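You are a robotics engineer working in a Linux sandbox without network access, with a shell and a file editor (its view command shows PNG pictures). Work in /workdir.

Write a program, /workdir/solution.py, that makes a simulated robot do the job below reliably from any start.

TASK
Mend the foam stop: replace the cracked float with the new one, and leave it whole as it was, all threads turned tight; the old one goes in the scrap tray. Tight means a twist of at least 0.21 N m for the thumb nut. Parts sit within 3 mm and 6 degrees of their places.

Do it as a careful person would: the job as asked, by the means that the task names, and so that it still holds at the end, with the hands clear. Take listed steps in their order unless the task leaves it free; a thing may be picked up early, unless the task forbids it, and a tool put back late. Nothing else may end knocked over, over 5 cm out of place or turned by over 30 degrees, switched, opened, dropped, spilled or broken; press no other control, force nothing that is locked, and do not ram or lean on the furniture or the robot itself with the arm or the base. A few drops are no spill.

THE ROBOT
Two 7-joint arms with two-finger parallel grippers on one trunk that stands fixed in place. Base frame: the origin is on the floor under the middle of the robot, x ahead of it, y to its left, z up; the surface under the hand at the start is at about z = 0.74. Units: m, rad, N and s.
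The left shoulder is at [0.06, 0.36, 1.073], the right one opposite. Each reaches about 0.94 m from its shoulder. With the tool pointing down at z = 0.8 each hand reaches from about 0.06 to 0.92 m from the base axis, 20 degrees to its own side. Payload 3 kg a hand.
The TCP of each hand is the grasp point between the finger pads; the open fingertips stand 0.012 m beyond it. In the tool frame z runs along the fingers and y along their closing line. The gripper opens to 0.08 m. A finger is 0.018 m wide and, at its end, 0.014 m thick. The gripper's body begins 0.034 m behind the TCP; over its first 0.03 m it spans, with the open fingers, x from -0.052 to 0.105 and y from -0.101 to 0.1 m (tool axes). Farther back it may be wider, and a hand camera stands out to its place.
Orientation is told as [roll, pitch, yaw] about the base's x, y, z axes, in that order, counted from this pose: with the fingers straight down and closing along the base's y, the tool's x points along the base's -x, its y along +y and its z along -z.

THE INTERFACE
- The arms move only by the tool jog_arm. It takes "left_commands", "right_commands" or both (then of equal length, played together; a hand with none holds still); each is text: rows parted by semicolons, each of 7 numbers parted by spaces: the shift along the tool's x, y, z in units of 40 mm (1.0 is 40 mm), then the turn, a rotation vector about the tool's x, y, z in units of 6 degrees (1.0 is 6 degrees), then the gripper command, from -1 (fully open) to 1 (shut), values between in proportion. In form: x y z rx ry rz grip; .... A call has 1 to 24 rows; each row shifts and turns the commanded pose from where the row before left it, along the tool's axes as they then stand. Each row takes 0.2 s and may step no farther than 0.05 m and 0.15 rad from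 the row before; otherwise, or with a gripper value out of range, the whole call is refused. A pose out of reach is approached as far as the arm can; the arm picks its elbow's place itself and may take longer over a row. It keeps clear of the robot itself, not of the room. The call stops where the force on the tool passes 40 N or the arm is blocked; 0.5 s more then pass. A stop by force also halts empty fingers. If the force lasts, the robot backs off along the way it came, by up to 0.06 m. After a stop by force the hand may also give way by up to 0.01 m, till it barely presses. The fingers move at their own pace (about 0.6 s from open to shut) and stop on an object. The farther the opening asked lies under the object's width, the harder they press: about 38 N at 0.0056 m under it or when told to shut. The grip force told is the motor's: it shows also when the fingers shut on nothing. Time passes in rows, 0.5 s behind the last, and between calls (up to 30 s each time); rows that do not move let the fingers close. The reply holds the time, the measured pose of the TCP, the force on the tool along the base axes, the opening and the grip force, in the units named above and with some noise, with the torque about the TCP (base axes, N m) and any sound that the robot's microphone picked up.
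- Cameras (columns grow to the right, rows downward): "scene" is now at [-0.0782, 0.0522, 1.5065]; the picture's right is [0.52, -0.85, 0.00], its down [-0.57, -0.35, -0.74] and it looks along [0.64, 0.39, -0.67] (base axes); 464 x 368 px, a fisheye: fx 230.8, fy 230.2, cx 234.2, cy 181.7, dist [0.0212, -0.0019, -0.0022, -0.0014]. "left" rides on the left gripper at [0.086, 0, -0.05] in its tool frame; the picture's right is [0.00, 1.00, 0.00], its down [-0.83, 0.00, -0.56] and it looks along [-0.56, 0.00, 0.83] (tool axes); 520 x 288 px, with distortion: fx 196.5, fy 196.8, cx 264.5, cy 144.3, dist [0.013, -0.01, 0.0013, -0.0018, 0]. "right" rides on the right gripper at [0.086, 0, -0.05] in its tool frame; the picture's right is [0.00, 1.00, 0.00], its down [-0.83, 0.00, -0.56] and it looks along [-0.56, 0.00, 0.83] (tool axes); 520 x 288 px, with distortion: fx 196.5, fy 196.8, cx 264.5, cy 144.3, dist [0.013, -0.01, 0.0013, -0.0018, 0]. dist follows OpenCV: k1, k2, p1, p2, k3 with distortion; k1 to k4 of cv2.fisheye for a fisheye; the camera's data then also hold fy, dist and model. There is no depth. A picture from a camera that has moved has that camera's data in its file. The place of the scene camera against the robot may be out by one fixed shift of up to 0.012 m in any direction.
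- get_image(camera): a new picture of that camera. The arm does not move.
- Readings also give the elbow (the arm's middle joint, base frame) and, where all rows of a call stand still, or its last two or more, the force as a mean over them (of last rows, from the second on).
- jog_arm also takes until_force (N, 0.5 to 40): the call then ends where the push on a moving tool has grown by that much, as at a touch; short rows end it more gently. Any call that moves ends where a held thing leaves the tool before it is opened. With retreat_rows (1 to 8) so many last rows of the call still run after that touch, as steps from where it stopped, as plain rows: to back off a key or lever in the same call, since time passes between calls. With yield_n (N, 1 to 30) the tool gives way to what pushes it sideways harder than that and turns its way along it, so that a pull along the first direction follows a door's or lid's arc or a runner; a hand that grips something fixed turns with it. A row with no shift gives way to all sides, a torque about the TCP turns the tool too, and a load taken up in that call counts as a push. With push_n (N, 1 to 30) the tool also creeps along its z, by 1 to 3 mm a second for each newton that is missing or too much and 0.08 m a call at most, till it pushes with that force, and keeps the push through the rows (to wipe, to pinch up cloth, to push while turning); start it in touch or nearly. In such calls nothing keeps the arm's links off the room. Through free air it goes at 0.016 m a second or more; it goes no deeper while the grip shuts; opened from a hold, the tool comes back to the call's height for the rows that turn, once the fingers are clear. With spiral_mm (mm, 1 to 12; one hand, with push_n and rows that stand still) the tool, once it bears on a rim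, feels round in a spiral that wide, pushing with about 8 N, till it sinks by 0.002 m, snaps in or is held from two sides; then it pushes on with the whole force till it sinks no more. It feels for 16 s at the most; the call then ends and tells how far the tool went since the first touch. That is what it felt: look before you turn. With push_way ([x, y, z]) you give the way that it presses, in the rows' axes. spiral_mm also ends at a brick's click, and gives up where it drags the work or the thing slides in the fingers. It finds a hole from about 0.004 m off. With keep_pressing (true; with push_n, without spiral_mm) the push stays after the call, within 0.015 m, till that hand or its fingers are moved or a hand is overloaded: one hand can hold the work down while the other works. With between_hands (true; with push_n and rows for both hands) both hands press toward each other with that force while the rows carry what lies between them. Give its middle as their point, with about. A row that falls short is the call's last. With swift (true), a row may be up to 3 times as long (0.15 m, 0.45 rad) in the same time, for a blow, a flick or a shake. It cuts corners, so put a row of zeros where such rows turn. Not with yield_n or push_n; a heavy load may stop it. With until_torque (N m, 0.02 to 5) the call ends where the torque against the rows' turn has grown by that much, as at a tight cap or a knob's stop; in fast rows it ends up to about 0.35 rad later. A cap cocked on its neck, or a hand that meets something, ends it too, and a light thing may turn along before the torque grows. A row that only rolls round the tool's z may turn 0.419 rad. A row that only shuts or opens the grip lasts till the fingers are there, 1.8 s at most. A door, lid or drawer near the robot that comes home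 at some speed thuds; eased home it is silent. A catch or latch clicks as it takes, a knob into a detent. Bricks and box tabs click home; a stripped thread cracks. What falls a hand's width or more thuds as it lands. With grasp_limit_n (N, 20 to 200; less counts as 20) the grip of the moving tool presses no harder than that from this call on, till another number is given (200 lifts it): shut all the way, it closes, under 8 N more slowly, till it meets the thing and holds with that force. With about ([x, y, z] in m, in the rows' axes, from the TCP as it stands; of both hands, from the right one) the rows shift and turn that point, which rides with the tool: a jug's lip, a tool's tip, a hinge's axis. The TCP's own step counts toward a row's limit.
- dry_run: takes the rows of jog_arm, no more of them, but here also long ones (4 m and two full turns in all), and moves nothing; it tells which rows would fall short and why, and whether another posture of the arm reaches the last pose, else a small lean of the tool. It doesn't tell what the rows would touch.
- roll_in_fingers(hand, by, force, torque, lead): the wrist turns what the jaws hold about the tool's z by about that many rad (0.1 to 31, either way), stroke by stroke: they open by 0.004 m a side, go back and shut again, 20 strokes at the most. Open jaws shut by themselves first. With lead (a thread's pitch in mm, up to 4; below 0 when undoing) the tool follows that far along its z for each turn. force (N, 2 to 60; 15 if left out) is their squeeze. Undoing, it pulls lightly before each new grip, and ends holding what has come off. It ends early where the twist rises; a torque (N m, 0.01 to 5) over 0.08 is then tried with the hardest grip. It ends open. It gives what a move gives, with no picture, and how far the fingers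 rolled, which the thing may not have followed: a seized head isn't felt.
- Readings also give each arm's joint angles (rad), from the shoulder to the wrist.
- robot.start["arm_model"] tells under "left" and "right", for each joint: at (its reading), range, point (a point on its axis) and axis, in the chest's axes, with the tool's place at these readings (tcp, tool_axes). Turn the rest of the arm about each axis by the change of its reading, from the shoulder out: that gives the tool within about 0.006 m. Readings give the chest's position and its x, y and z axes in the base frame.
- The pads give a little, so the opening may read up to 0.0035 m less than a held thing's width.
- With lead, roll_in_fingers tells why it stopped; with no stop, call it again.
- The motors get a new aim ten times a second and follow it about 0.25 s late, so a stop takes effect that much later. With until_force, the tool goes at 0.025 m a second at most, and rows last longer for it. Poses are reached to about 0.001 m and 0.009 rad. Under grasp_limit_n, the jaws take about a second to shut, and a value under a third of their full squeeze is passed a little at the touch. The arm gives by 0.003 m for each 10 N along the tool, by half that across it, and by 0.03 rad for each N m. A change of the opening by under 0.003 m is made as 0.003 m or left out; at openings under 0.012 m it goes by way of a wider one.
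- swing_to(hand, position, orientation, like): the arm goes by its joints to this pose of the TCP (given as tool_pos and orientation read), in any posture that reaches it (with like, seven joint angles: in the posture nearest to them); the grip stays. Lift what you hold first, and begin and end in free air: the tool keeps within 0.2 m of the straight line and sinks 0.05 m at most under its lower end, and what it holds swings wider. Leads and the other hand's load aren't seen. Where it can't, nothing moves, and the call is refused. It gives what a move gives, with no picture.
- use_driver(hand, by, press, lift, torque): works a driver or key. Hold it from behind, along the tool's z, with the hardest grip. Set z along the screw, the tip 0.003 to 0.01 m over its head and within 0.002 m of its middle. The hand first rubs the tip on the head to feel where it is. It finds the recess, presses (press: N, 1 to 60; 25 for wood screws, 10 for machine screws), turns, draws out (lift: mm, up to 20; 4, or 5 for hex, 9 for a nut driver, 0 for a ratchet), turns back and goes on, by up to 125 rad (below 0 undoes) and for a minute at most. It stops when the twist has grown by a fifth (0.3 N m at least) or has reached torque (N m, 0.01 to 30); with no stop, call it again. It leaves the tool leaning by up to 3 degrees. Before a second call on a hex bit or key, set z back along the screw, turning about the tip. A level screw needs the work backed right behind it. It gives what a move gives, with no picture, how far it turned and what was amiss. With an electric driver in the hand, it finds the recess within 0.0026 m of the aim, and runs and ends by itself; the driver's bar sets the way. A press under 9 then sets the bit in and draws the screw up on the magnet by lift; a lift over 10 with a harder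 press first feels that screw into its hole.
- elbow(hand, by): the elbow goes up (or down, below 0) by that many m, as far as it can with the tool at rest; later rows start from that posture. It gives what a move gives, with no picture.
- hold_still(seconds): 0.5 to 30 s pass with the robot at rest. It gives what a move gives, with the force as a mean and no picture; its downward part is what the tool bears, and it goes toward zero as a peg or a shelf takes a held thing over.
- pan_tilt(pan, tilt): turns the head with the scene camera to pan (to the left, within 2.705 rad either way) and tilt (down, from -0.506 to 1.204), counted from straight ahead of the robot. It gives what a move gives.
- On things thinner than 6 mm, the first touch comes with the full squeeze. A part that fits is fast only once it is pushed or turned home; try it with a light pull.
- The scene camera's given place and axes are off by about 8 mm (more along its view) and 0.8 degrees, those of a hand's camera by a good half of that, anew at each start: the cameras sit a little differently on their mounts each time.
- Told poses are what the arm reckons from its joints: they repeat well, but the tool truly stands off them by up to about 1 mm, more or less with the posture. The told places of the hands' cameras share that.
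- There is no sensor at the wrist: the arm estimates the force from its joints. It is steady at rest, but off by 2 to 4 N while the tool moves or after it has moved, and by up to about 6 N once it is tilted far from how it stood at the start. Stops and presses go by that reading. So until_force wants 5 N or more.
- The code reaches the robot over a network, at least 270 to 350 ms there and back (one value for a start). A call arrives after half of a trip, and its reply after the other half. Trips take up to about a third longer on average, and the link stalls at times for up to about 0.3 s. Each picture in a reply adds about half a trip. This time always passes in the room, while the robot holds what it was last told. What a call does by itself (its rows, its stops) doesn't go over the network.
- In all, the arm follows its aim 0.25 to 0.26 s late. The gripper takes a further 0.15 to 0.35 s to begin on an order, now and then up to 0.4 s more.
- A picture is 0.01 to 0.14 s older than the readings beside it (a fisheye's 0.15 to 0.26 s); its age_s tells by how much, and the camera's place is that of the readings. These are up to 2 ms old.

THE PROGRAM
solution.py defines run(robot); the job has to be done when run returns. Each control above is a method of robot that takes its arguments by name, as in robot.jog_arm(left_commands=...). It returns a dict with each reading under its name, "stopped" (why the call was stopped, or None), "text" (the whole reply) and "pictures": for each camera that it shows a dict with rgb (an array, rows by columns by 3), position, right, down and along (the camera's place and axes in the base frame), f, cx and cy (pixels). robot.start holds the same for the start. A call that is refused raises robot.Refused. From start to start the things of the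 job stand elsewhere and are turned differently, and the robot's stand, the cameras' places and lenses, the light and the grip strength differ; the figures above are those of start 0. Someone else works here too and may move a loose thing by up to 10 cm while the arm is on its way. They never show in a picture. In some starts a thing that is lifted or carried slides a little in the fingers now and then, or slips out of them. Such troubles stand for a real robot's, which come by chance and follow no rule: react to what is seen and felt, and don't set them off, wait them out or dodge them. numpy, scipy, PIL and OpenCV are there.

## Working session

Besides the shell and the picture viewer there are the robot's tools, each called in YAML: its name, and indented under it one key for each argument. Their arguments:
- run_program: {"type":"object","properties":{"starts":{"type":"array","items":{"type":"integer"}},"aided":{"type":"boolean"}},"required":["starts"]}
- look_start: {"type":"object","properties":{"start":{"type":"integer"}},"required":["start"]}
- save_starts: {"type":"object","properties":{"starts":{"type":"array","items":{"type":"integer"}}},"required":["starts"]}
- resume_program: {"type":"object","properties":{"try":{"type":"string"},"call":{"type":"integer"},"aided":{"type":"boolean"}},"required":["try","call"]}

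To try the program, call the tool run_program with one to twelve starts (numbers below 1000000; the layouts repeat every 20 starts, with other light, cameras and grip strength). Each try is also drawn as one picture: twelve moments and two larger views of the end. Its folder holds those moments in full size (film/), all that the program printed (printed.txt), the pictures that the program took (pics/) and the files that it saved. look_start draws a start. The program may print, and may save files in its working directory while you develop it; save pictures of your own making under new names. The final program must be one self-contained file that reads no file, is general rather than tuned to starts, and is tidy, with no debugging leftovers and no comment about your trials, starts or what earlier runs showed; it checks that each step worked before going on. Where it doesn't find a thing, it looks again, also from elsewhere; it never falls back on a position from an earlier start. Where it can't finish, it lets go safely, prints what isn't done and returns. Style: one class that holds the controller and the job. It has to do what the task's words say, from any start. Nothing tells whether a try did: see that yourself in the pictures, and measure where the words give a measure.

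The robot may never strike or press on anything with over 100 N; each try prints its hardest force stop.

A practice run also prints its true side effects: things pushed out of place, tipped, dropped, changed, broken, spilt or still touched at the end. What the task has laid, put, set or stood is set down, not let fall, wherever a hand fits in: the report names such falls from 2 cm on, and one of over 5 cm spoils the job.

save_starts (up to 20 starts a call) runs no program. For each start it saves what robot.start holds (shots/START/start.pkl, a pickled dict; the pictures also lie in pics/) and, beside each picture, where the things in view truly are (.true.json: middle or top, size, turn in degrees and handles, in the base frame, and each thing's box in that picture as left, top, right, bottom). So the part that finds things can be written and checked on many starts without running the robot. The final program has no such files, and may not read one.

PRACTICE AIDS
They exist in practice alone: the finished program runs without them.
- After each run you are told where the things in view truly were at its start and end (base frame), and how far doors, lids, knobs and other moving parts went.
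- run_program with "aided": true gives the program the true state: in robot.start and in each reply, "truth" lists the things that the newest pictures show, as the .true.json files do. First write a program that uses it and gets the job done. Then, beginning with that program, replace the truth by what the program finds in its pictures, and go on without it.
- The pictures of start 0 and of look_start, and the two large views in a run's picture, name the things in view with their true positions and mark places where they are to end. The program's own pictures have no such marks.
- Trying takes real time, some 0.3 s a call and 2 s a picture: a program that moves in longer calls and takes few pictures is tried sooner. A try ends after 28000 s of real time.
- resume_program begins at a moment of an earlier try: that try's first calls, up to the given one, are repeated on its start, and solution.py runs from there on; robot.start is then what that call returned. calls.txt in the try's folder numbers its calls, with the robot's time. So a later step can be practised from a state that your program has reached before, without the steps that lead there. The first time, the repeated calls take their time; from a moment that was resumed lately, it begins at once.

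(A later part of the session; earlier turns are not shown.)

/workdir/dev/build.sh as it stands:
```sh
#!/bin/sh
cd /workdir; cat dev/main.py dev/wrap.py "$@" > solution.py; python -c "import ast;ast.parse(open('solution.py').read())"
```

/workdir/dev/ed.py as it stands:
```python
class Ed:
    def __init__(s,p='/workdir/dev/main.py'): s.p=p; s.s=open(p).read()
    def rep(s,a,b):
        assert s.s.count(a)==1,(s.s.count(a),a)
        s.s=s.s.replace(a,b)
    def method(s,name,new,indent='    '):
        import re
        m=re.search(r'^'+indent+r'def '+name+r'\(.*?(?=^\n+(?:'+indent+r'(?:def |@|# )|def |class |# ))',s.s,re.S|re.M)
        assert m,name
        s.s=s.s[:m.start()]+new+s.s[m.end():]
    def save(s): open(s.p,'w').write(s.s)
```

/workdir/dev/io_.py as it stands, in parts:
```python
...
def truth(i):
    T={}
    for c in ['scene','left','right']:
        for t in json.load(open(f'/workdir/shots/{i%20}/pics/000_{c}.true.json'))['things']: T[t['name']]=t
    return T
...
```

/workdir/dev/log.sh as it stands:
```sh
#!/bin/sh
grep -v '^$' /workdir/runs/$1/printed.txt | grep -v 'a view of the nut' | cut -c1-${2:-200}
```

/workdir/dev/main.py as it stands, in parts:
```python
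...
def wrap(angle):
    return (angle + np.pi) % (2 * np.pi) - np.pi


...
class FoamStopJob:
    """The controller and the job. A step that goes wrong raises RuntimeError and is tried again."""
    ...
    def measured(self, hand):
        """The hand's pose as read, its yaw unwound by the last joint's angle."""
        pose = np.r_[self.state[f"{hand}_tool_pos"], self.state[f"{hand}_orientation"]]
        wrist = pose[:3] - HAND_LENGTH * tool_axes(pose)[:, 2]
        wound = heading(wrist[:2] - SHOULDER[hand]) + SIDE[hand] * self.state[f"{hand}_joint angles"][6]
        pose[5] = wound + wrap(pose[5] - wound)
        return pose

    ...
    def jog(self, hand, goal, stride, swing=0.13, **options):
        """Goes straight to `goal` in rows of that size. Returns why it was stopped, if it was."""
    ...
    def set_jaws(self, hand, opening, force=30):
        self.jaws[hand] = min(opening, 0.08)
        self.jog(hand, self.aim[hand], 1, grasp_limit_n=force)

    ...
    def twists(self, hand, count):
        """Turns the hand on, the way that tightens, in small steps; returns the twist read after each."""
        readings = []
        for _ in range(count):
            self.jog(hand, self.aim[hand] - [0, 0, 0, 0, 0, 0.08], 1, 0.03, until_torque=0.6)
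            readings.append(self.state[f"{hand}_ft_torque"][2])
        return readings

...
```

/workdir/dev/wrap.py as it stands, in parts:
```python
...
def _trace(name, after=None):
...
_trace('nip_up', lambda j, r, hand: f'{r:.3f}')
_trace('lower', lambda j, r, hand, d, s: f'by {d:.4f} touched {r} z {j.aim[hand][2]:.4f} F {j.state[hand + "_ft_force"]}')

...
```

```bash
cd /workdir/dev; ./log.sh 021_start70 200 | sed -n '/=== step 10/,$p'; echo; ./log.sh 021_start66 200 | sed -n '/=== step 9/,$p'; tail -32 ../runs/021_start70/calls.txt | cut -c1-220
```

```text
=== step 10 at call 340
[340 t=766] tighten 
[341 t=766]   choose the thumb nut: right [0.5754 0.0491 0.9048 0.     0.     2.2417] cost [0.13] of 42
[344 t=774]   lower right: by 0.0849 touched False z 0.9049 F [-0.8, -1.1, 0.4]
   [347 t=935] roll_in_fingers stopped: the twist at the wrist rose to the torque asked for
[358 t=954]   nip_up right: 0.213
The foam stop is mended, and the cracked float lies in the scrap tray.
[360 t=956] clear_hands 
[360 t=956] recover 

=== step 9 at call 331
[331 t=763] pick nut True
[334 t=769]   choose the thumb nut: left [ 0.5625  0.3281  0.7544  0.      0.     -0.8488] cost [0.34] of 147
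[337 t=774]   confirm left nut: sc 0.86 [0.5621 0.3279 0.749 ] ax [0. 0. 1.] sure True err(mm) [ 0.1 -1.1 -1. ] tilt 0 yaw -63.0
[339 t=779]   lower left: by 0.0847 touched False z 0.7546 F [-0.6, 0.3, 2.1]
[340 t=779]   confirm left nut: sc 0.73 [0.5614 0.3289 0.7494] ax [0. 0. 1.] sure True err(mm) [-0.6 -0.1 -0.6] tilt 0 yaw -63.0
[343 t=784]   inspect : nut sc 0.49 0.68 c [-0.3745 -0.      5.456 ] ax [ 0.002 -0.    -1.   ] err(mm) [ 0.8 -1.3 -1.2] tilt 0 yaw -63.0
[344 t=784]   choose fault: left [ 0.3906  0.0308  0.7794  0.      1.15   -2.0822] cost [1.1] of 159
[348 t=797]   lower left: by 0.0397 touched False z 0.7795 F [4.0, 3.4, 1.9]
FAULT lay nut at [ 0.3904  0.0309  0.7795  0.0061  1.1514 -2.077 ]
Trying again: the thumb nut has slipped out of the fingers.
[351 t=804] recover 
[354 t=810] search thumb nut
[355 t=810]   choose a place to look from: left [ 0.3561 -0.0277  0.9591  0.      0.3    -2.0926] cost [0.0] of 42
[358 t=814] pick nut True
[361 t=821]   choose the thumb nut: right [0.4117 0.0675 0.7558 0.     0.     1.0486] cost [10.31] of 94
[364 t=828]   confirm right nut: sc 0.69 [0.4113 0.0696 0.7556] ax [ 0.4961  0.8642 -0.0841] sure True err(mm) [-0.7 -0.4 -0.4] tilt 92 yaw 145.0
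[366 t=835]   lower right: by 0.0854 touched False z 0.7561 F [-0.4, -0.5, 0.5]
[367 t=835]   confirm right nut: sc 0.66 [0.4114 0.0694 0.7553] ax [ 0.4849  0.8715 -0.0737] sure True err(mm) [-0.6 -0.6 -0.7] tilt 92 yaw 145.0
[370 t=841]   inspect : nut sc 0.55 0.6 c [0.3454 0.     1.9753] ax [-0.9976  0.      0.0697] err(mm) [-1.1 -0.2 -1.4] tilt 90 yaw 149.0
[370 t=841] put_on_rod 
[370 t=841] put_aside 
[371 t=841]   choose a free place for the thumb nut: right [ 0.3721  0.1402  0.7578  0.     -0.07    1.0129] cost [0.88] of 306
[374 t=845]   inspect : nut sc 0.55 0.58 c [0.3078 0.     1.6216] ax [-0.9976  0.      0.0697] err(mm) [-0.7 -1.  -1. ] tilt 86 yaw 164.0
[375 t=850]   lower right: by 0.0481 touched True z 0.7571 F [0.8, -0.7, 0.2]
[376 t=850]   inspect : nut sc 0.55 0.6 c [0.3064 0.     1.6993] ax [-0.9976  0.      0.0697] err(mm) [-0.7 -1.  -0.6] tilt 86 yaw 164.0
[376 t=850] release 
[379 t=854]   confirm right nut: sc 0.78 [0.3755 0.1468 0.756 ] ax [-0.5172 -0.8558 -0.0076] sure True err(mm) [ 2.5  4.8 -0. ] tilt 90 yaw 148.0
[379 t=854] pick nut True
[380 t=854]   choose the thumb nut: right [ 0.3729  0.1425  0.7585  0.     -0.45    1.0272] cost [2.34] of 130
[382 t=858]   confirm right nut: sc 0.81 [0.3723 0.1417 0.7559] ax [0.5468 0.8354 0.0549] sure True err(mm) [-0.7 -0.3 -0.1] tilt 90 yaw 148.0
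[385 t=865]   choose the thumb nut: left [ 0.375   0.1459  0.7584  0.     -0.45   -2.3504] cost [3.91] of 136
[388 t=872]   confirm left nut: sc 0.85 [0.3731 0.1412 0.7559] ax [ 0.5513  0.8334 -0.0382] sure True err(mm) [ 0.1 -0.8 -0.1] tilt 90 yaw 148.0
[390 t=878]   lower left: by 0.0850 touched False z 0.7581 F [-1.3, -0.6, 4.2]
Trying again: the thumb nut is not seen where it was.
[391 t=878] recover 
[392 t=882] search thumb nut
[393 t=882]   choose a place to look from: left [ 0.3672  0.0735  0.9591  0.      0.3    -1.6571] cost [0.07] of 42
[396 t=886] pick nut True
[399 t=892]   choose the thumb nut: right [ 0.3764  0.1448  0.7584  0.     -0.45    3.9302] cost [5.63] of 132
[404 t=904]   confirm right nut: sc 0.78 [0.3722 0.1415 0.7558] ax [ 0.5504  0.8345 -0.0274] sure True err(mm) [-0.8 -0.5 -0.2] tilt 90 yaw 148.0
[406 t=910]   lower right: by 0.0856 touched False z 0.7584 F [-1.0, -2.6, 0.0]
[407 t=910]   confirm right nut: sc 0.24 [0.3705 0.1421 0.7554] ax [ 0.6467  0.7595 -0.0704] sure True err(mm) [-2.5  0.1 -0.6] tilt 90 yaw 148.0
   [410 t=917] jog_arm stopped: stopped in row 8 (right hand): the held thing left the tool; the commanded pose is now the measured one
Trying again: the thumb nut has slipped out of the fingers.
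[410 t=917] recover 
[413 t=923] search thumb nut
[414 t=923]   choose a place to look from: right [0.3061 0.1491 0.9591 0.     0.3    3.1106] cost [0.09] of 42
[417 t=928] pick nut True
[418 t=928]   choose the thumb nut: right [ 0.3075  0.0678  0.7584  0.     -0.45    2.8788] cost [10.15] of 164
[421 t=933]   confirm right nut: sc 0.74 [0.3069 0.0681 0.7497] ax [-0.0007  0.0008 -1.    ] sure True err(mm) [-2.1  0.1 -0.3] tilt 180 yaw 67.0
[423 t=940]   lower right: by 0.0844 touched False z 0.7584 F [0.4, -2.7, 1.1]
[424 t=940]   confirm right nut: sc 0.38 [0.3058 0.07   0.7485] ax [ 0.0004 -0.0004 -1.    ] sure True err(mm) [-3.2  2.  -1.5] tilt 180 yaw 67.0
[428 t=946]   inspect : nut sc 0.21 0.32 c [ 3.3161 -0.     10.148 ] ax [0.4957 0.     0.8685] err(mm) [-5.   1.2 -2.5] tilt 180 yaw 66.0
[428 t=946] put_on_rod 
[428 t=946] put_aside 
[429 t=946]   choose a free place for the thumb nut: right [0.3416 0.0802 0.7613 0.     0.87   2.8159] cost [1.08] of 222
[432 t=952]   inspect : nut sc 0.28 0.51 c [7.2912 0.     3.8484] ax [0.4957 0.     0.8685] err(mm) [-1.   0.5  2.1] tilt 104 yaw 69.0
[433 t=957]   lower right: by 0.0548 touched True z 0.7567 F [-0.2, 0.7, 3.5]
[434 t=957]   inspect : nut sc 0.44 0.51 c [5.2905 0.     5.491 ] ax [0.4957 0.     0.8685] err(mm) [-1.1  0.  -0.8] tilt 104 yaw 69.0
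[434 t=957] release 
[437 t=961]   confirm right nut: sc 0.68 [0.3462 0.0768 0.7559] ax [ 0.9462 -0.3235  0.0107] sure True err(mm) [ 0.2 -0.2 -0.1] tilt 92 yaw 71.0
[437 t=961] pick nut True
[438 t=961]   choose the thumb nut: right [ 0.3509  0.0751  0.7584  0.     -0.45    2.8121] cost [3.16] of 155
[440 t=966]   confirm right nut: sc 0.79 [0.3436 0.0773 0.7556] ax [ 0.9538 -0.2928 -0.0676] sure True err(mm) [-2.4  0.3 -0.4] tilt 92 yaw 71.0
[442 t=972]   lower right: by 0.0853 touched False z 0.7578 F [-0.9, -1.9, 0.9]
[443 t=972]   confirm right nut: sc 0.36 [0.3436 0.0771 0.7553] ax [ 0.9707 -0.2354 -0.0479] sure True err(mm) [-2.4  0.1 -0.7] tilt 92 yaw 71.0
[446 t=978]   inspect : nut sc 0.18 0.19 c [-4.2136 -0.      3.9803] ax [ 0.9206 -0.     -0.3906] err(mm) [-1.   0.8 -0.6] tilt 91 yaw 70.0
[446 t=978] put_on_rod 
[446 t=978] put_aside 
[447 t=978]   choose a free place for the thumb nut: right [0.3717 0.0981 0.7595 0.     0.87   2.8054] cost [1.83] of 226
[450 t=985]   inspect : nut sc 0.31 0.75 c [-5.2533  0.      3.3674] ax [ 0.9206 -0.     -0.3906] err(mm) [-0.9  0.2 -1.8] tilt 16 yaw 85.0
[451 t=990]   lower right: by 0.0474 touched True z 0.7560 F [-1.0, -0.1, 3.2]
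[452 t=990]   inspect : nut sc 0.68 0.74 c [-6.0702  0.      4.0888] ax [ 0.9206 -0.     -0.3906] err(mm) [-1.  -0.2 -3.3] tilt 16 yaw 85.0
[452 t=990] release 
[455 t=994]   confirm right nut: sc 0.93 [0.3665 0.1001 0.7494] ax [0. 0. 1.] sure True err(mm) [-0.5 -0.9 -0.6] tilt 0 yaw 86.0
[455 t=994] pick nut True
[456 t=994]   choose the thumb nut: right [0.3665 0.1001 0.7544 0.     0.     2.8157] cost [1.13] of 151
[458 t=998]   confirm right nut: sc 0.82 [0.3661 0.1002 0.7495] ax [0. 0. 1.] sure True err(mm) [-0.9 -0.8 -0.5] tilt 0 yaw 86.0
[460 t=1004]   lower right: by 0.0863 touched False z 0.7544 F [0.2, -1.5, 0.5]
[461 t=1004]   confirm right nut: sc 0.42 [0.3673 0.1    0.7495] ax [0. 0. 1.] sure True err(mm) [ 0.3 -1.  -0.5] tilt 0 yaw 86.0
[464 t=1009]   inspect : nut sc 0.22 0.32 c [ 0.989  -0.      5.7085] ax [ 0.005  0.    -1.   ] err(mm) [-0.2 -0.  -0.9] tilt 0 yaw 86.0
[464 t=1009] put_on_rod 
[465 t=1009]   choose the rod: right [0.5235 0.1503 0.9051 0.     0.005  2.6646] cost [0.2] of 21
[468 t=1014]   inspect : nut sc 0.42 0.47 c [0.9846 0.     5.0506] ax [ 0.005  0.    -1.   ] err(mm) [ 0.3  0.4 -0.5] tilt 0 yaw 77.0
[470 t=1020]   lower right: by 0.0454 touched True z 0.9047 F [0.8, -1.1, 0.9]
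[471 t=1020]   inspect : nut sc 0.54 0.55 c [0.9794 0.     5.5141] ax [ 0.005  0.    -1.   ] err(mm) [-0.5  0.2 -0.8] tilt 0 yaw 77.0
[471 t=1020] release 
[474 t=1024]   confirm right nut: sc 0.84 [0.5241 0.15   0.8989] ax [0. 0. 1.] sure True err(mm) [-0.9  0.  -1.1] tilt 0 yaw 77.0
=== step 10 at call 474
[474 t=1024] tighten 
[475 t=1024]   choose the thumb nut: right [0.5244 0.1498 0.9039 0.     0.     2.6646] cost [0.3] of 42
[478 t=1032]   lower right: by 0.0849 touched False z 0.9038 F [1.3, -0.6, 1.2]
   [481 t=1192] roll_in_fingers stopped: the twist at the wrist rose to the torque asked for
[492 t=1211]   nip_up right: 0.590
The foam stop is mended, and the cracked float lies in the scrap tray.
[494 t=1212] clear_hands 
[494 t=1212] recover 
332 754.1 s jog_arm
333 756.4 s jog_arm
334 756.7 s get_image
335 758.0 s jog_arm
336 762.0 s jog_arm
337 762.4 s get_image
338 764.2 s jog_arm
339 766.0 s jog_arm
340 766.3 s get_image
341 767.0 s dry_run
342 768.5 s jog_arm
343 769.6 s jog_arm
344 773.8 s jog_arm
345 842.4 s roll_in_fingers
346 908.3 s roll_in_fingers
347 934.7 s roll_in_fingers
348 938.6 s jog_arm
349 940.5 s jog_arm
350 942.4 s jog_arm
351 943.9 s jog_arm
352 945.3 s jog_arm
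353 946.8 s jog_arm
354 948.7 s jog_arm
355 950.1 s jog_arm
356 951.6 s jog_arm
357 953.1 s jog_arm
358 954.5 s jog_arm
359 956.3 s jog_arm
360 956.6 s get_image
361 958.6 s jog_arm
362 962.1 s jog_arm
363 963.2 s jog_arm
```

View /workdir/runs/021_start71/film.png

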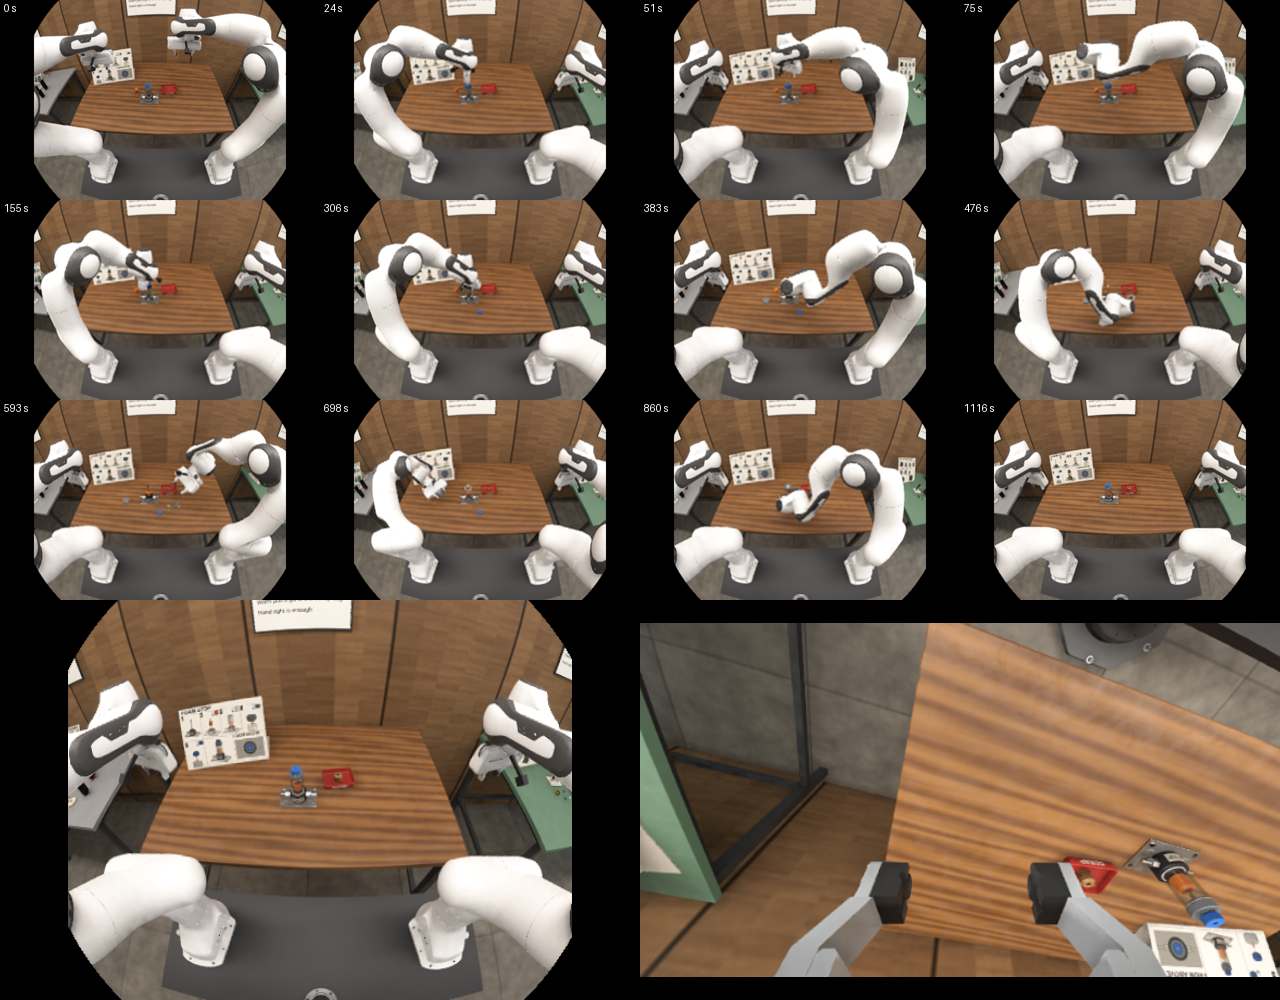

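```bash
cd /workdir/dev; cat > /workdir/dev/tw.py <<'E'


# ---- practice only: prints each twist reading
RESUME = ('021_start70', 10)
_cmd = FoamStopJob.command
def _cmd2(self, hand, control, goal=None, /, **o):
    r = _cmd(self, hand, control, goal, **o)
    if getattr(self, '_k', 0) == 10:
        self.robot.get_image(camera=hand); t = self.robot.truth.get('nut', {}); s = self.state
        print(f'      {control} yaw {np.degrees(self.measured(hand)[5]):.1f} T {s[hand + "_ft_torque"]} F {s[hand + "_ft_force"]} grip {s[hand + "_grasp_force"]} open {s[hand + "_opening"]} nut {t.get("yaw")} {t.get("centre")} {r}')
        if control == 'roll_in_fingers': print(s['text'][:400])
    return r
FoamStopJob.command = _cmd2
_tight = FoamStopJob.tighten
_cnt = []
def _tight2(self):
    _tight(self); _cnt.append(1)
    return len(_cnt) > 2
FoamStopJob.tighten = _tight2
E
./build.sh dev/tw.py
```

```text
(no output)
```

resume_program:
  try: "021_start70"
  call: 340
  aided: true

```text
start 70: the program ran to its end; ended at 1070 s after 110 calls; force stops 0; side effects: none; picture: runs/022_start70/film.png
truly, at the start (base frame, m): new float middle [0.675, 0.224, 0.759], turned 122.0 degrees; sight tube middle [0.575, 0.05, 0.825], turned -90.0 degrees; chamber head middle [0.575, 0.05, 0.87], turned -90.0 degrees; thumb nut middle [0.575, 0.05, 0.893], turned -90.0 degrees; cracked float middle [0.575, 0.05, 0.812], turned -90.0 degrees; fob scrap top [0.577, -0.184, 0.744], turned -124.0 degrees
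truly, at the end (base frame, m): new float middle [0.575, 0.049, 0.812], turned 134.0 degrees; sight tube middle [0.574, 0.05, 0.825], turned -141.0 degrees; chamber head middle [0.574, 0.051, 0.87], turned -89.0 degrees; thumb nut middle [0.575, 0.05, 0.893], turned -138.0 degrees; cracked float middle [0.571, -0.18, 0.763], turned -110.0 degrees; fob scrap top [0.577, -0.184, 0.744], turned -124.0 degrees
```

```bash
cd /workdir/dev; ./log.sh 022_start70 260; grep -h nip_up ../runs/01[6-9]_*/printed.txt ../runs/02[01]_*/printed.txt
```

```text
=== step 10 at call 340
[340 t=766] tighten 
[341 t=766]   choose the thumb nut: right [0.5754 0.0491 0.9048 0.     0.     2.2417] cost [0.13] of 42
      jog_arm yaw 128.5 T [-0.01, 0.0, 0.03] F [-1.4, -1.0, 0.3] grip 0.1 open 0.0531 nut -97.0 [0.575, 0.05, 0.9] None
      jog_arm yaw 128.5 T [0.02, 0.07, 0.05] F [-1.0, -1.2, 0.3] grip 0.0 open 0.0531 nut -97.0 [0.575, 0.05, 0.9] None
      jog_arm yaw 128.5 T [-0.12, 0.06, 0.33] F [-0.9, -0.7, 0.1] grip 0.1 open 0.0531 nut -97.0 [0.575, 0.05, 0.9] None
[347 t=775]   lower right: by 0.0849 touched False z 0.9049 F [-0.9, -0.7, 0.1]
      roll_in_fingers yaw -92.4 T [0.0, 0.02, 0.12] F [-1.2, -0.9, -0.6] grip 0.1 open 0.0483 nut -137.0 [0.575, 0.05, 0.897] None
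time_s: 843.8
left_tool_pos: [0.3611, 0.4705, 1.0991]
left_orientation: [0.002, -0.003, -0.306]
left_ft_force: [0.2, -0.4, -1.0]
left_mean force: [0.27, -0.28, -0.87]
left_ft_torque: [0.0, 0.32, -0.08]
left_opening: 0.0704
left_grasp_force: 0.1
left_joint angles: [-0.077, -0.78, -0.236, 2.674, -0.175, 1.234, -0.494]
left_elbow: [-0.1061, 0.3669, 1.354]
right_tool_pos: [0.5753, 0.0494, 0.9007]
righ
      roll_in_fingers yaw -92.3 T [-0.12, -0.04, 0.05] F [-1.4, 0.1, 0.3] grip 0.1 open 0.0483 nut 43.0 [0.575, 0.05, 0.893] None
time_s: 909.7
left_tool_pos: [0.3612, 0.4704, 1.0991]
left_orientation: [0.002, -0.003, -0.306]
left_ft_force: [-0.3, 0.8, 0.7]
left_mean force: [-0.26, 0.42, 0.71]
left_ft_torque: [-0.04, 0.21, 0.11]
left_opening: 0.0704
left_grasp_force: 0.0
left_joint angles: [-0.077, -0.78, -0.236, 2.674, -0.175, 1.234, -0.494]
left_elbow: [-0.1061, 0.3669, 1.354]
right_tool_pos: [0.5755, 0.0504, 0.8968]
right
   [352 t=937] roll_in_fingers stopped: the twist at the wrist rose to the torque asked for
      roll_in_fingers yaw -19.4 T [-0.11, 0.06, 0.03] F [0.0, -0.9, 0.3] grip 0.0 open 0.0483 nut -125.0 [0.575, 0.05, 0.893] the twist at the wrist rose to the torque asked for
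time_s: 936.6
left_tool_pos: [0.3611, 0.4704, 1.0991]
left_orientation: [0.002, -0.003, -0.306]
left_ft_force: [-0.7, -1.2, 0.8]
left_mean force: [-0.69, -1.14, 0.78]
left_ft_torque: [0.18, 0.13, 0.06]
left_opening: 0.0704
left_grasp_force: 0.0
left_joint angles: [-0.077, -0.78, -0.236, 2.674, -0.175, 1.234, -0.494]
left_elbow: [-0.1061, 0.3669, 1.354]
right_tool_pos: [0.5753, 0.05, 0.8965]
right_
      jog_arm yaw 90.6 T [-0.02, -0.06, -0.02] F [-1.5, -0.7, -0.3] grip 0.0 open 0.0522 nut -125.0 [0.575, 0.05, 0.893] None
      jog_arm yaw 90.4 T [-0.22, -0.16, -0.14] F [0.2, 1.0, -0.2] grip 30.9 open 0.032 nut -125.0 [0.575, 0.05, 0.893] None
      jog_arm yaw 86.3 T [0.0, 0.22, 0.35] F [-1.7, -2.3, 1.3] grip 30.9 open 0.0322 nut -128.0 [0.575, 0.05, 0.893] None
      jog_arm yaw 82.0 T [-0.06, -0.06, 0.67] F [-4.8, -1.8, 2.1] grip 31.2 open 0.0322 nut -131.0 [0.575, 0.05, 0.893] None
      jog_arm yaw 77.3 T [-0.16, -0.43, 0.4] F [-1.1, 0.8, 0.4] grip 30.9 open 0.0322 nut -131.0 [0.575, 0.05, 0.893] None
      jog_arm yaw 72.6 T [-0.07, -0.15, 0.47] F [-3.2, -2.7, 0.4] grip 30.9 open 0.032 nut -132.0 [0.575, 0.05, 0.893] None
      jog_arm yaw 67.7 T [0.1, -0.05, 0.44] F [-2.7, -3.0, 1.7] grip 30.8 open 0.0315 nut -132.0 [0.575, 0.05, 0.893] None
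      jog_arm yaw 67.2 T [0.07, 0.01, 0.16] F [-1.1, -2.0, 1.1] grip 0.0 open 0.0497 nut -132.0 [0.575, 0.05, 0.893] None
      jog_arm yaw 62.7 T [0.1, -0.16, 0.1] F [-2.2, -2.1, 1.2] grip 0.0 open 0.0497 nut -132.0 [0.575, 0.05, 0.893] None
      jog_arm yaw 58.1 T [0.06, -0.14, 0.09] F [-2.1, -1.9, 1.0] grip 0.1 open 0.0497 nut -132.0 [0.575, 0.05, 0.893] None
      jog_arm yaw 53.7 T [-0.09, -0.21, 0.04] F [-1.6, -0.9, 1.3] grip 0.1 open 0.0497 nut -132.0 [0.575, 0.05, 0.893] None
[375 t=961]   nip_up right: 0.450
      jog_arm yaw 53.7 T [0.06, -0.15, -0.08] F [-1.5, -0.5, -0.1] grip 0.0 open 0.0497 nut -132.0 [0.575, 0.05, 0.893] None
[378 t=963] tighten 
[379 t=963]   choose the thumb nut: right [0.5754 0.0491 0.8974 0.     0.     0.9327] cost [0.12] of 42
      jog_arm yaw 53.7 T [-0.01, -0.05, -0.01] F [-0.7, -0.5, 0.5] grip 0.0 open 0.0527 nut -132.0 [0.575, 0.05, 0.893] None
      jog_arm yaw 53.2 T [0.01, -0.07, 0.02] F [-0.8, -0.6, 0.5] grip 0.1 open 0.0527 nut -132.0 [0.575, 0.05, 0.893] None
      jog_arm yaw 53.2 T [-0.17, 0.02, 0.18] F [-0.8, -0.3, 0.0] grip 0.1 open 0.0527 nut -132.0 [0.575, 0.05, 0.893] None
[385 t=973]   lower right: by 0.0851 touched False z 0.8976 F [-0.8, -0.3, 0.0]
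   [386 t=987] roll_in_fingers stopped: the twist at the wrist rose to the torque asked for
      roll_in_fingers yaw 50.9 T [-0.01, -0.18, 0.18] F [-1.0, -1.7, 1.7] grip 0.0 open 0.0492 nut -132.0 [0.575, 0.05, 0.893] the twist at the wrist rose to the torque asked for
time_s: 986.9
left_tool_pos: [0.3611, 0.4704, 1.0991]
left_orientation: [0.002, -0.003, -0.306]
left_ft_force: [0.1, 0.0, 0.8]
left_mean force: [0.08, 0.03, 0.76]
left_ft_torque: [0.08, 0.26, 0.18]
left_opening: 0.0704
left_grasp_force: 0.1
left_joint angles: [-0.077, -0.78, -0.236, 2.674, -0.175, 1.234, -0.494]
left_elbow: [-0.1061, 0.3669, 1.354]
right_tool_pos: [0.5753, 0.05, 0.898]
right_orien
      jog_arm yaw 90.2 T [-0.01, 0.12, 0.06] F [0.1, -1.8, -1.7] grip 0.0 open 0.0531 nut -132.0 [0.575, 0.05, 0.893] None
      jog_arm yaw 90.3 T [-0.24, -0.31, 0.29] F [-0.7, -0.6, -1.4] grip 31.2 open 0.0313 nut -132.0 [0.575, 0.05, 0.893] None
      jog_arm yaw 86.5 T [-0.16, 0.11, 0.55] F [0.3, -0.8, -1.5] grip 30.5 open 0.0315 nut -134.0 [0.575, 0.05, 0.893] None
      jog_arm yaw 81.6 T [-0.18, 0.09, 0.38] F [-1.0, -1.2, -0.4] grip 31.1 open 0.0317 nut -134.0 [0.575, 0.05, 0.893] None
      jog_arm yaw 76.9 T [-0.21, -0.16, 0.43] F [-0.4, 0.7, -0.4] grip 31.6 open 0.032 nut -135.0 [0.575, 0.05, 0.893] None
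      jog_arm yaw 72.2 T [-0.17, -0.01, 0.31] F [-0.5, 0.1, 0.1] grip 31.0 open 0.032 nut -135.0 [0.575, 0.05, 0.893] None
      jog_arm yaw 67.6 T [-0.26, -0.37, 0.45] F [-3.0, -0.4, 1.1] grip 30.6 open 0.0315 nut -135.0 [0.575, 0.05, 0.893] None
      jog_arm yaw 67.3 T [-0.25, -0.27, 0.22] F [-2.1, 0.1, 0.2] grip 0.0 open 0.0497 nut -135.0 [0.575, 0.05, 0.893] None
      jog_arm yaw 62.2 T [0.08, -0.19, 0.1] F [-1.6, -2.2, -0.5] grip 0.0 open 0.0497 nut -135.0 [0.575, 0.05, 0.893] None
      jog_arm yaw 57.8 T [0.12, -0.2, 0.03] F [-1.9, -1.9, -0.4] grip 0.0 open 0.0497 nut -135.0 [0.575, 0.05, 0.893] None
      jog_arm yaw 53.3 T [-0.09, -0.12, 0.05] F [-1.4, -1.6, -1.1] grip 0.0 open 0.0497 nut -135.0 [0.575, 0.05, 0.893] None
[409 t=1011]   nip_up right: 0.417
      jog_arm yaw 53.4 T [0.01, -0.06, 0.05] F [-1.1, -1.3, -1.5] grip 0.0 open 0.0497 nut -135.0 [0.575, 0.05, 0.893] None
[412 t=1014] tighten 
[413 t=1014]   choose the thumb nut: right [0.5754 0.0491 0.8974 0.     0.     0.9327] cost [0.12] of 42
      jog_arm yaw 53.4 T [0.05, 0.04, 0.09] F [0.3, -0.8, -0.5] grip 0.0 open 0.0527 nut -135.0 [0.575, 0.05, 0.893] None
      jog_arm yaw 53.4 T [0.04, 0.03, 0.09] F [0.2, -0.7, -0.4] grip 0.0 open 0.0527 nut -135.0 [0.575, 0.05, 0.893] None
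      jog_arm yaw 53.4 T [-0.1, -0.06, 0.18] F [-0.9, -0.5, -0.3] grip 0.1 open 0.0527 nut -135.0 [0.575, 0.05, 0.893] None
[419 t=1023]   lower right: by 0.0851 touched False z 0.8974 F [-0.9, -0.5, -0.3]
   [420 t=1037] roll_in_fingers stopped: the twist at the wrist rose to the torque asked for
      roll_in_fingers yaw 52.9 T [0.0, 0.18, 0.19] F [0.2, -1.1, -0.3] grip 0.1 open 0.049 nut -135.0 [0.575, 0.05, 0.893] the twist at the wrist rose to the torque asked for
time_s: 1036.8
left_tool_pos: [0.3611, 0.4704, 1.0991]
left_orientation: [0.002, -0.003, -0.306]
left_ft_force: [-0.1, -0.8, 0.1]
left_mean force: [-0.14, -0.75, 0.07]
left_ft_torque: [0.09, 0.22, 0.14]
left_opening: 0.0704
left_grasp_force: 0.1
left_joint angles: [-0.077, -0.78, -0.236, 2.674, -0.175, 1.234, -0.494]
left_elbow: [-0.1061, 0.3669, 1.354]
right_tool_pos: [0.5753, 0.0496, 0.8977]
rig
      jog_arm yaw 90.3 T [0.0, 0.05, 0.04] F [0.5, -0.5, -1.1] grip 0.1 open 0.0529 nut -135.0 [0.575, 0.05, 0.893] None
      jog_arm yaw 90.1 T [-0.08, -0.33, -0.04] F [1.8, 0.5, -1.6] grip 30.2 open 0.0311 nut -135.0 [0.575, 0.05, 0.893] None
   [426 t=1043] jog_arm stopped: stopped in row 3 (right hand): the torque grew by the amount asked; the commanded pose is now the measured one
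      jog_arm yaw 89.1 T [0.16, 0.25, 0.15] F [-2.5, -2.1, 0.7] grip 30.8 open 0.0311 nut -135.0 [0.575, 0.05, 0.893] stopped in row 3 (right hand): the torque grew by the amount asked; the commanded pose is now the measured one
   [428 t=1045] jog_arm stopped: stopped in row 3 (right hand): the torque grew by the amount asked; the commanded pose is now the measured one
      jog_arm yaw 88.3 T [0.15, 0.45, -0.13] F [-0.9, -1.0, 0.4] grip 31.5 open 0.0311 nut -136.0 [0.575, 0.05, 0.893] stopped in row 3 (right hand): the torque grew by the amount asked; the commanded pose is now the measured one
   [430 t=1047] jog_arm stopped: stopped in row 3 (right hand): the torque grew by the amount asked; the commanded pose is now the measured one
      jog_arm yaw 87.4 T [0.08, 0.26, 0.04] F [-2.5, -0.6, 1.3] grip 31.5 open 0.0311 nut -137.0 [0.575, 0.05, 0.893] stopped in row 3 (right hand): the torque grew by the amount asked; the commanded pose is now the measured one
   [432 t=1049] jog_arm stopped: stopped in row 3 (right hand): the torque grew by the amount asked; the commanded pose is now the measured one
      jog_arm yaw 86.6 T [0.04, 0.44, 0.02] F [-1.5, -0.3, 1.5] grip 31.1 open 0.0311 nut -137.0 [0.575, 0.05, 0.893] stopped in row 3 (right hand): the torque grew by the amount asked; the commanded pose is now the measured one
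   [434 t=1051] jog_arm stopped: stopped in row 3 (right hand): the torque grew by the amount asked; the commanded pose is now the measured one
      jog_arm yaw 85.7 T [0.05, -0.13, 0.3] F [-3.5, -0.3, 1.1] grip 30.8 open 0.0311 nut -138.0 [0.575, 0.05, 0.893] stopped in row 3 (right hand): the torque grew by the amount asked; the commanded pose is now the measured one
      jog_arm yaw 85.9 T [-0.09, -0.07, 0.19] F [-1.5, 0.1, -0.2] grip 0.1 open 0.0501 nut -138.0 [0.575, 0.05, 0.893] None
      jog_arm yaw 81.7 T [-0.2, -0.15, 0.17] F [-2.3, -0.2, -0.6] grip 0.1 open 0.0501 nut -138.0 [0.575, 0.05, 0.893] None
      jog_arm yaw 76.6 T [-0.12, -0.14, 0.23] F [-2.3, -0.9, 0.4] grip 0.1 open 0.0501 nut -138.0 [0.575, 0.05, 0.893] None
      jog_arm yaw 72.4 T [-0.04, -0.13, 0.22] F [-1.7, 0.1, 0.6] grip 0.1 open 0.0501 nut -138.0 [0.575, 0.05, 0.893] None
[443 t=1059]   nip_up right: -0.043
      jog_arm yaw 72.5 T [0.05, 0.0, -0.04] F [-1.7, -1.8, -0.8] grip 0.1 open 0.0501 nut -138.0 [0.575, 0.05, 0.893] None
The foam stop is mended, and the cracked float lies in the scrap tray.
[446 t=1061] clear_hands 
[446 t=1061] recover 
      jog_arm yaw 72.4 T [-0.11, -0.05, 0.05] F [-0.1, -0.2, -1.1] grip 0.0 open 0.0501 nut -138.0 [0.575, 0.05, 0.893] None
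      jog_arm yaw 17.0 T [-0.23, -0.02, 0.18] F [-1.1, 0.8, 0.1] grip 0.0 open 0.0501 nut -138.0 [0.575, 0.05, 0.893] None
[236 t=742]   nip_up right: 0.230
[261 t=799]   nip_up right: 0.215
[241 t=744]   nip_up right: 0.095
[256 t=780]   nip_up right: 0.365
[288 t=824]   nip_up left: 0.315
[237 t=756]   nip_up left: 0.300
[280 t=828]   nip_up left: 0.475
[233 t=760]   nip_up left: 0.435
[227 t=739]   nip_up right: -0.010
[241 t=773]   nip_up right: 0.190
[256 t=809]   nip_up right: 0.385
[246 t=814]   nip_up left: 0.235
[224 t=734]   nip_up right: 0.375
[406 t=1286]   nip_up left: 0.010
[430 t=1648]   nip_up left: 0.123
[454 t=2008]   nip_up left: 0.070
[478 t=2367]   nip_up left: -0.027
[502 t=2728]   nip_up left: 0.097
[527 t=3091]   nip_up left: -0.050
[563 t=3809]   nip_up left: 0.013
[597 t=4450]   nip_up left: 0.090
[621 t=4812]   nip_up left: 0.060
[645 t=5174]   nip_up left: -0.003
[669 t=5537]   nip_up left: 0.040
[693 t=5898]   nip_up left: 0.050
[448 t=1183]   nip_up left: 0.413
[492 t=1211]   nip_up right: 0.590
[382 t=1026]   nip_up left: 0.597
[358 t=954]   nip_up right: 0.213
[422 t=1108]   nip_up right: 0.390
```

```bash
cd /workdir/dev; cat > e6.py <<'E'
from ed import Ed
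e=Ed()
e.method('twists','''    def twists(self, hand, count, limit=0.6):
        """Turns the hand on, the way that tightens, in small steps; returns the twist met in each."""
        readings = []
        for _ in range(count):
            stopped = self.jog(hand, self.aim[hand] - [0, 0, 0, 0, 0, 0.08], 1, 0.03, until_torque=limit)
            readings.append(limit if "torque grew" in (stopped or "") else self.state[f"{hand}_ft_torque"][2])
        return readings
''')
e.rep('''"""Turns the nut on with the hardest grip; returns the twist that it stood, over that of the empty hand."""''',
      '''"""Turns the nut on till the fingers skid; returns the twist that it stood, over that of the empty hand."""''')
e.rep('self.set_jaws(hand, 0, force=200)','self.set_jaws(hand, 0, force=38)')
e.save()
E
python e6.py
python - <<'E'
s=open('/workdir/dev/wrap.py').read()
s=s.replace("_trace('lower',","_trace('twists', lambda j, r, hand, n: f'{r} grip {j.state[hand + \"_grasp_force\"]}')\n_trace('lower',")
open('/workdir/dev/wrap.py','w').write(s)
E
cp main.py main_022.py; ./build.sh
```

```text
(no output)
```

run_program:
  starts: [72,73,74,75,76,77,78,79,80,81,82,83]
  aided: true

```text
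start 72: the program ran to its end; ended at 762 s after 235 calls; force stops 0; side effects: none; picture: runs/023_start72/film.png
truly, at the start (base frame, m): new float middle [0.344, 0.049, 0.759], turned 46.0 degrees; sight tube middle [0.525, 0.05, 0.825], turned -90.0 degrees; chamber head middle [0.525, 0.05, 0.87], turned -90.0 degrees; thumb nut middle [0.525, 0.05, 0.893], turned -90.0 degrees; cracked float middle [0.525, 0.05, 0.812], turned -90.0 degrees; fob scrap top [0.73, -0.081, 0.744], turned -86.0 degrees; scrap tray middle [0.73, -0.081, 0.754], turned -86.0 degrees; leaflet middle [0.862, 0.226, 0.873], turned -90.0 degrees
truly, at the end (base frame, m): new float middle [0.526, 0.051, 0.812], turned 31.0 degrees; sight tube middle [0.525, 0.051, 0.825], turned -75.0 degrees; chamber head middle [0.525, 0.051, 0.87], turned -104.0 degrees; thumb nut middle [0.525, 0.05, 0.893], turned -141.0 degrees; cracked float middle [0.728, -0.079, 0.763], turned -64.0 degrees; fob scrap top [0.73, -0.08, 0.744], turned -86.0 degrees

start 73: the program ran to its end; ended at 914 s after 325 calls; force stops 0; side effects: none; picture: runs/023_start73/film.png
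truly, at the start (base frame, m): new float middle [0.368, 0.208, 0.759], turned -126.0 degrees; sight tube middle [0.525, 0.1, 0.825], turned -90.0 degrees; chamber head middle [0.525, 0.1, 0.87], turned -90.0 degrees; thumb nut middle [0.525, 0.1, 0.893], turned -90.0 degrees; cracked float middle [0.525, 0.1, 0.812], turned -90.0 degrees; fob scrap top [0.626, -0.124, 0.744], turned -81.0 degrees; scrap tray middle [0.626, -0.124, 0.754], turned -81.0 degrees
truly, at the end (base frame, m): new float middle [0.524, 0.101, 0.812], turned -127.0 degrees; sight tube middle [0.524, 0.1, 0.825], turned -72.0 degrees; chamber head middle [0.525, 0.1, 0.87], turned -139.0 degrees; thumb nut middle [0.525, 0.1, 0.893], turned 179.0 degrees; cracked float middle [0.623, -0.125, 0.763], turned -83.0 degrees; fob scrap top [0.627, -0.124, 0.744], turned -80.0 degrees

start 74: the program ran to its end; ended at 766 s after 243 calls; force stops 0; side effects: none; picture: runs/023_start74/film.png
truly, at the start (base frame, m): new float middle [0.484, 0.222, 0.759], turned -40.0 degrees; sight tube middle [0.575, -0.05, 0.825], turned -90.0 degrees; chamber head middle [0.575, -0.05, 0.87], turned -90.0 degrees; thumb nut middle [0.575, -0.05, 0.893], turned -90.0 degrees; cracked float middle [0.575, -0.05, 0.812], turned -90.0 degrees; fob scrap top [0.704, -0.236, 0.744], turned -120.0 degrees; scrap tray middle [0.704, -0.236, 0.754], turned -120.0 degrees
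truly, at the end (base frame, m): new float middle [0.574, -0.05, 0.812], turned 179.0 degrees; sight tube middle [0.575, -0.049, 0.825], turned -76.0 degrees; chamber head middle [0.575, -0.049, 0.87], turned -91.0 degrees; thumb nut middle [0.575, -0.05, 0.893], turned -162.0 degrees; cracked float middle [0.701, -0.232, 0.763], turned -80.0 degrees; fob scrap top [0.704, -0.236, 0.744], turned -120.0 degrees

start 75: the program ran to its end; ended at 861 s after 293 calls; force stops 0; side effects: none; picture: runs/023_start75/film.png
truly, at the start (base frame, m): new float middle [0.561, 0.275, 0.759], turned 154.0 degrees; sight tube middle [0.525, 0.1, 0.825], turned -90.0 degrees; chamber head middle [0.525, 0.1, 0.87], turned -90.0 degrees; thumb nut middle [0.525, 0.1, 0.893], turned -90.0 degrees; cracked float middle [0.525, 0.1, 0.812], turned -90.0 degrees; fob scrap top [0.606, -0.135, 0.744], turned -103.0 degrees; scrap tray middle [0.606, -0.135, 0.754], turned -103.0 degrees
truly, at the end (base frame, m): new float middle [0.525, 0.099, 0.812], turned -2.0 degrees; sight tube middle [0.525, 0.099, 0.825], turned -75.0 degrees; chamber head middle [0.525, 0.099, 0.87], turned -134.0 degrees; thumb nut middle [0.525, 0.1, 0.893], turned -148.0 degrees; cracked float middle [0.603, -0.132, 0.763], turned -98.0 degrees; fob scrap top [0.607, -0.135, 0.744], turned -103.0 degrees

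start 76: the program ran to its end; ended at 775 s after 253 calls; force stops 0; side effects: none; picture: runs/023_start76/film.png
truly, at the start (base frame, m): new float middle [0.548, 0.025, 0.759], turned -114.0 degrees; sight tube middle [0.675, 0.05, 0.825], turned -90.0 degrees; chamber head middle [0.675, 0.05, 0.87], turned -90.0 degrees; thumb nut middle [0.675, 0.05, 0.893], turned -90.0 degrees; cracked float middle [0.675, 0.05, 0.812], turned -90.0 degrees; fob scrap top [0.634, -0.171, 0.744], turned -116.0 degrees; scrap tray middle [0.634, -0.171, 0.754], turned -116.0 degrees
truly, at the end (base frame, m): new float middle [0.674, 0.05, 0.812], turned -151.0 degrees; sight tube middle [0.675, 0.05, 0.825], turned -75.0 degrees; chamber head middle [0.675, 0.051, 0.87], turned -91.0 degrees; thumb nut middle [0.675, 0.05, 0.893], turned -100.0 degrees; cracked float middle [0.633, -0.172, 0.763], turned -97.0 degrees; fob scrap top [0.634, -0.172, 0.744], turned -116.0 degrees

start 77: the program ran to its end; ended at 750 s after 238 calls; force stops 0; side effects: none; picture: runs/023_start77/film.png
truly, at the start (base frame, m): new float middle [0.599, 0.198, 0.759], turned -71.0 degrees; sight tube middle [0.625, 0.0, 0.825], turned -90.0 degrees; chamber head middle [0.625, 0.0, 0.87], turned -90.0 degrees; thumb nut middle [0.625, 0.0, 0.893], turned -90.0 degrees; cracked float middle [0.625, 0.0, 0.812], turned -90.0 degrees; fob scrap top [0.586, -0.225, 0.744], turned -99.0 degrees; scrap tray middle [0.586, -0.225, 0.754], turned -99.0 degrees
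truly, at the end (base frame, m): new float middle [0.625, -0.001, 0.812], turned -160.0 degrees; sight tube middle [0.625, 0.0, 0.825], turned 15.0 degrees; chamber head middle [0.624, 0.001, 0.87], turned -91.0 degrees; thumb nut middle [0.625, 0.0, 0.893], turned -130.0 degrees; cracked float middle [0.591, -0.228, 0.763], turned 117.0 degrees; fob scrap top [0.587, -0.225, 0.744], turned -99.0 degrees

start 78: the program ran to its end; ended at 761 s after 234 calls; force stops 0; side effects: none; picture: runs/023_start78/film.png
truly, at the start (base frame, m): new float middle [0.44, 0.331, 0.759], turned 16.0 degrees; sight tube middle [0.525, 0.1, 0.825], turned -90.0 degrees; chamber head middle [0.525, 0.1, 0.87], turned -90.0 degrees; thumb nut middle [0.525, 0.1, 0.893], turned -90.0 degrees; cracked float middle [0.525, 0.1, 0.812], turned -90.0 degrees; fob scrap top [0.566, -0.128, 0.744], turned -59.0 degrees; scrap tray middle [0.566, -0.128, 0.754], turned -59.0 degrees; leaflet middle [0.814, 0.347, 0.873], turned -89.0 degrees
truly, at the end (base frame, m): new float middle [0.526, 0.099, 0.812], turned -69.0 degrees; sight tube middle [0.524, 0.1, 0.825], turned -75.0 degrees; chamber head middle [0.525, 0.1, 0.87], turned -89.0 degrees; thumb nut middle [0.525, 0.1, 0.893], turned -148.0 degrees; cracked float middle [0.574, -0.127, 0.763], turned 130.0 degrees; fob scrap top [0.566, -0.128, 0.744], turned -59.0 degrees

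start 79: the program ran to its end; ended at 1338 s after 750 calls; force stops 0; side effects: none; picture: runs/023_start79/film.png
truly, at the start (base frame, m): new float middle [0.687, 0.276, 0.759], turned -70.0 degrees; sight tube middle [0.525, 0.1, 0.825], turned -90.0 degrees; chamber head middle [0.525, 0.1, 0.87], turned -90.0 degrees; thumb nut middle [0.525, 0.1, 0.893], turned -90.0 degrees; cracked float middle [0.525, 0.1, 0.812], turned -90.0 degrees; fob scrap top [0.66, -0.061, 0.744], turned -59.0 degrees; scrap tray middle [0.66, -0.061, 0.754], turned -59.0 degrees
truly, at the end (base frame, m): new float middle [0.687, 0.276, 0.759], turned -70.0 degrees; sight tube middle [0.54, -0.175, 0.78], turned -113.0 degrees; chamber head middle [0.457, -0.07, 0.753], turned -113.0 degrees; thumb nut middle [0.372, 0.077, 0.75], turned -97.0 degrees; cracked float middle [0.662, -0.056, 0.763], turned -124.0 degrees; fob scrap top [0.66, -0.061, 0.744], turned -59.0 degrees; leaflet middle [0.844, 0.305, 0.873], turned -96.0 degrees; scrap tray middle [0.66, -0.061, 0.754], turned -59.0 degrees

start 80: the program ran to its end; ended at 845 s after 275 calls; force stops 0; side effects: none; picture: runs/023_start80/film.png
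truly, at the start (base frame, m): new float middle [0.593, 0.144, 0.759], turned -22.0 degrees; sight tube middle [0.525, 0.1, 0.825], turned -90.0 degrees; chamber head middle [0.525, 0.1, 0.87], turned -90.0 degrees; thumb nut middle [0.525, 0.1, 0.893], turned -90.0 degrees; cracked float middle [0.525, 0.1, 0.812], turned -90.0 degrees; fob scrap top [0.669, -0.077, 0.744], turned -93.0 degrees
truly, at the end (base frame, m): new float middle [0.526, 0.1, 0.812], turned -59.0 degrees; sight tube middle [0.525, 0.1, 0.825], turned -50.0 degrees; chamber head middle [0.526, 0.1, 0.87], turned -106.0 degrees; thumb nut middle [0.525, 0.1, 0.893], turned -152.0 degrees; cracked float middle [0.663, -0.071, 0.763], turned -80.0 degrees; fob scrap top [0.669, -0.077, 0.744], turned -93.0 degrees

start 81: the program ran to its end; ended at 794 s after 253 calls; force stops 0; side effects: none; picture: runs/023_start81/film.png
truly, at the start (base frame, m): new float middle [0.526, 0.044, 0.759], turned 146.0 degrees; sight tube middle [0.625, 0.05, 0.825], turned -90.0 degrees; chamber head middle [0.625, 0.05, 0.87], turned -90.0 degrees; thumb nut middle [0.625, 0.05, 0.893], turned -90.0 degrees; cracked float middle [0.625, 0.05, 0.812], turned -90.0 degrees; fob scrap top [0.564, -0.214, 0.744], turned -99.0 degrees; scrap tray middle [0.564, -0.214, 0.754], turned -99.0 degrees
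truly, at the end (base frame, m): new float middle [0.625, 0.049, 0.812], turned 167.0 degrees; sight tube middle [0.625, 0.05, 0.825], turned -90.0 degrees; chamber head middle [0.626, 0.05, 0.87], turned -120.0 degrees; thumb nut middle [0.625, 0.05, 0.893], turned -129.0 degrees; cracked float middle [0.57, -0.218, 0.763], turned 114.0 degrees; fob scrap top [0.564, -0.214, 0.744], turned -99.0 degrees

start 82: the program ran to its end; ended at 769 s after 243 calls; force stops 0; side effects: none; picture: runs/023_start82/film.png
truly, at the start (base frame, m): new float middle [0.758, -0.054, 0.759], turned 158.0 degrees; sight tube middle [0.625, 0.0, 0.825], turned -90.0 degrees; chamber head middle [0.625, 0.0, 0.87], turned -90.0 degrees; thumb nut middle [0.625, 0.0, 0.893], turned -90.0 degrees; cracked float middle [0.625, 0.0, 0.812], turned -90.0 degrees; fob scrap top [0.741, -0.172, 0.744], turned -73.0 degrees
truly, at the end (base frame, m): new float middle [0.625, 0.001, 0.812], turned 140.0 degrees; sight tube middle [0.625, 0.001, 0.825], turned -75.0 degrees; chamber head middle [0.625, 0.0, 0.87], turned -136.0 degrees; thumb nut middle [0.625, 0.0, 0.893], turned -133.0 degrees; cracked float middle [0.738, -0.169, 0.763], turned -76.0 degrees; fob scrap top [0.742, -0.172, 0.744], turned -73.0 degrees

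start 83: the program ran to its end; ended at 893 s after 307 calls; force stops 0; side effects: none; picture: runs/023_start83/film.png
truly, at the start (base frame, m): new float middle [0.502, -0.017, 0.759], turned 36.0 degrees; sight tube middle [0.625, -0.1, 0.825], turned -90.0 degrees; chamber head middle [0.625, -0.1, 0.87], turned -90.0 degrees; thumb nut middle [0.625, -0.1, 0.893], turned -90.0 degrees; cracked float middle [0.625, -0.1, 0.812], turned -90.0 degrees; fob scrap top [0.812, -0.202, 0.744], turned -74.0 degrees
truly, at the end (base frame, m): new float middle [0.624, -0.101, 0.812], turned 8.0 degrees; sight tube middle [0.625, -0.099, 0.825], turned -157.0 degrees; chamber head middle [0.625, -0.099, 0.87], turned 180.0 degrees; thumb nut middle [0.625, -0.1, 0.893], turned -12.0 degrees; cracked float middle [0.808, -0.2, 0.763], turned -72.0 degrees; fob scrap top [0.813, -0.202, 0.744], turned -74.0 degrees
```

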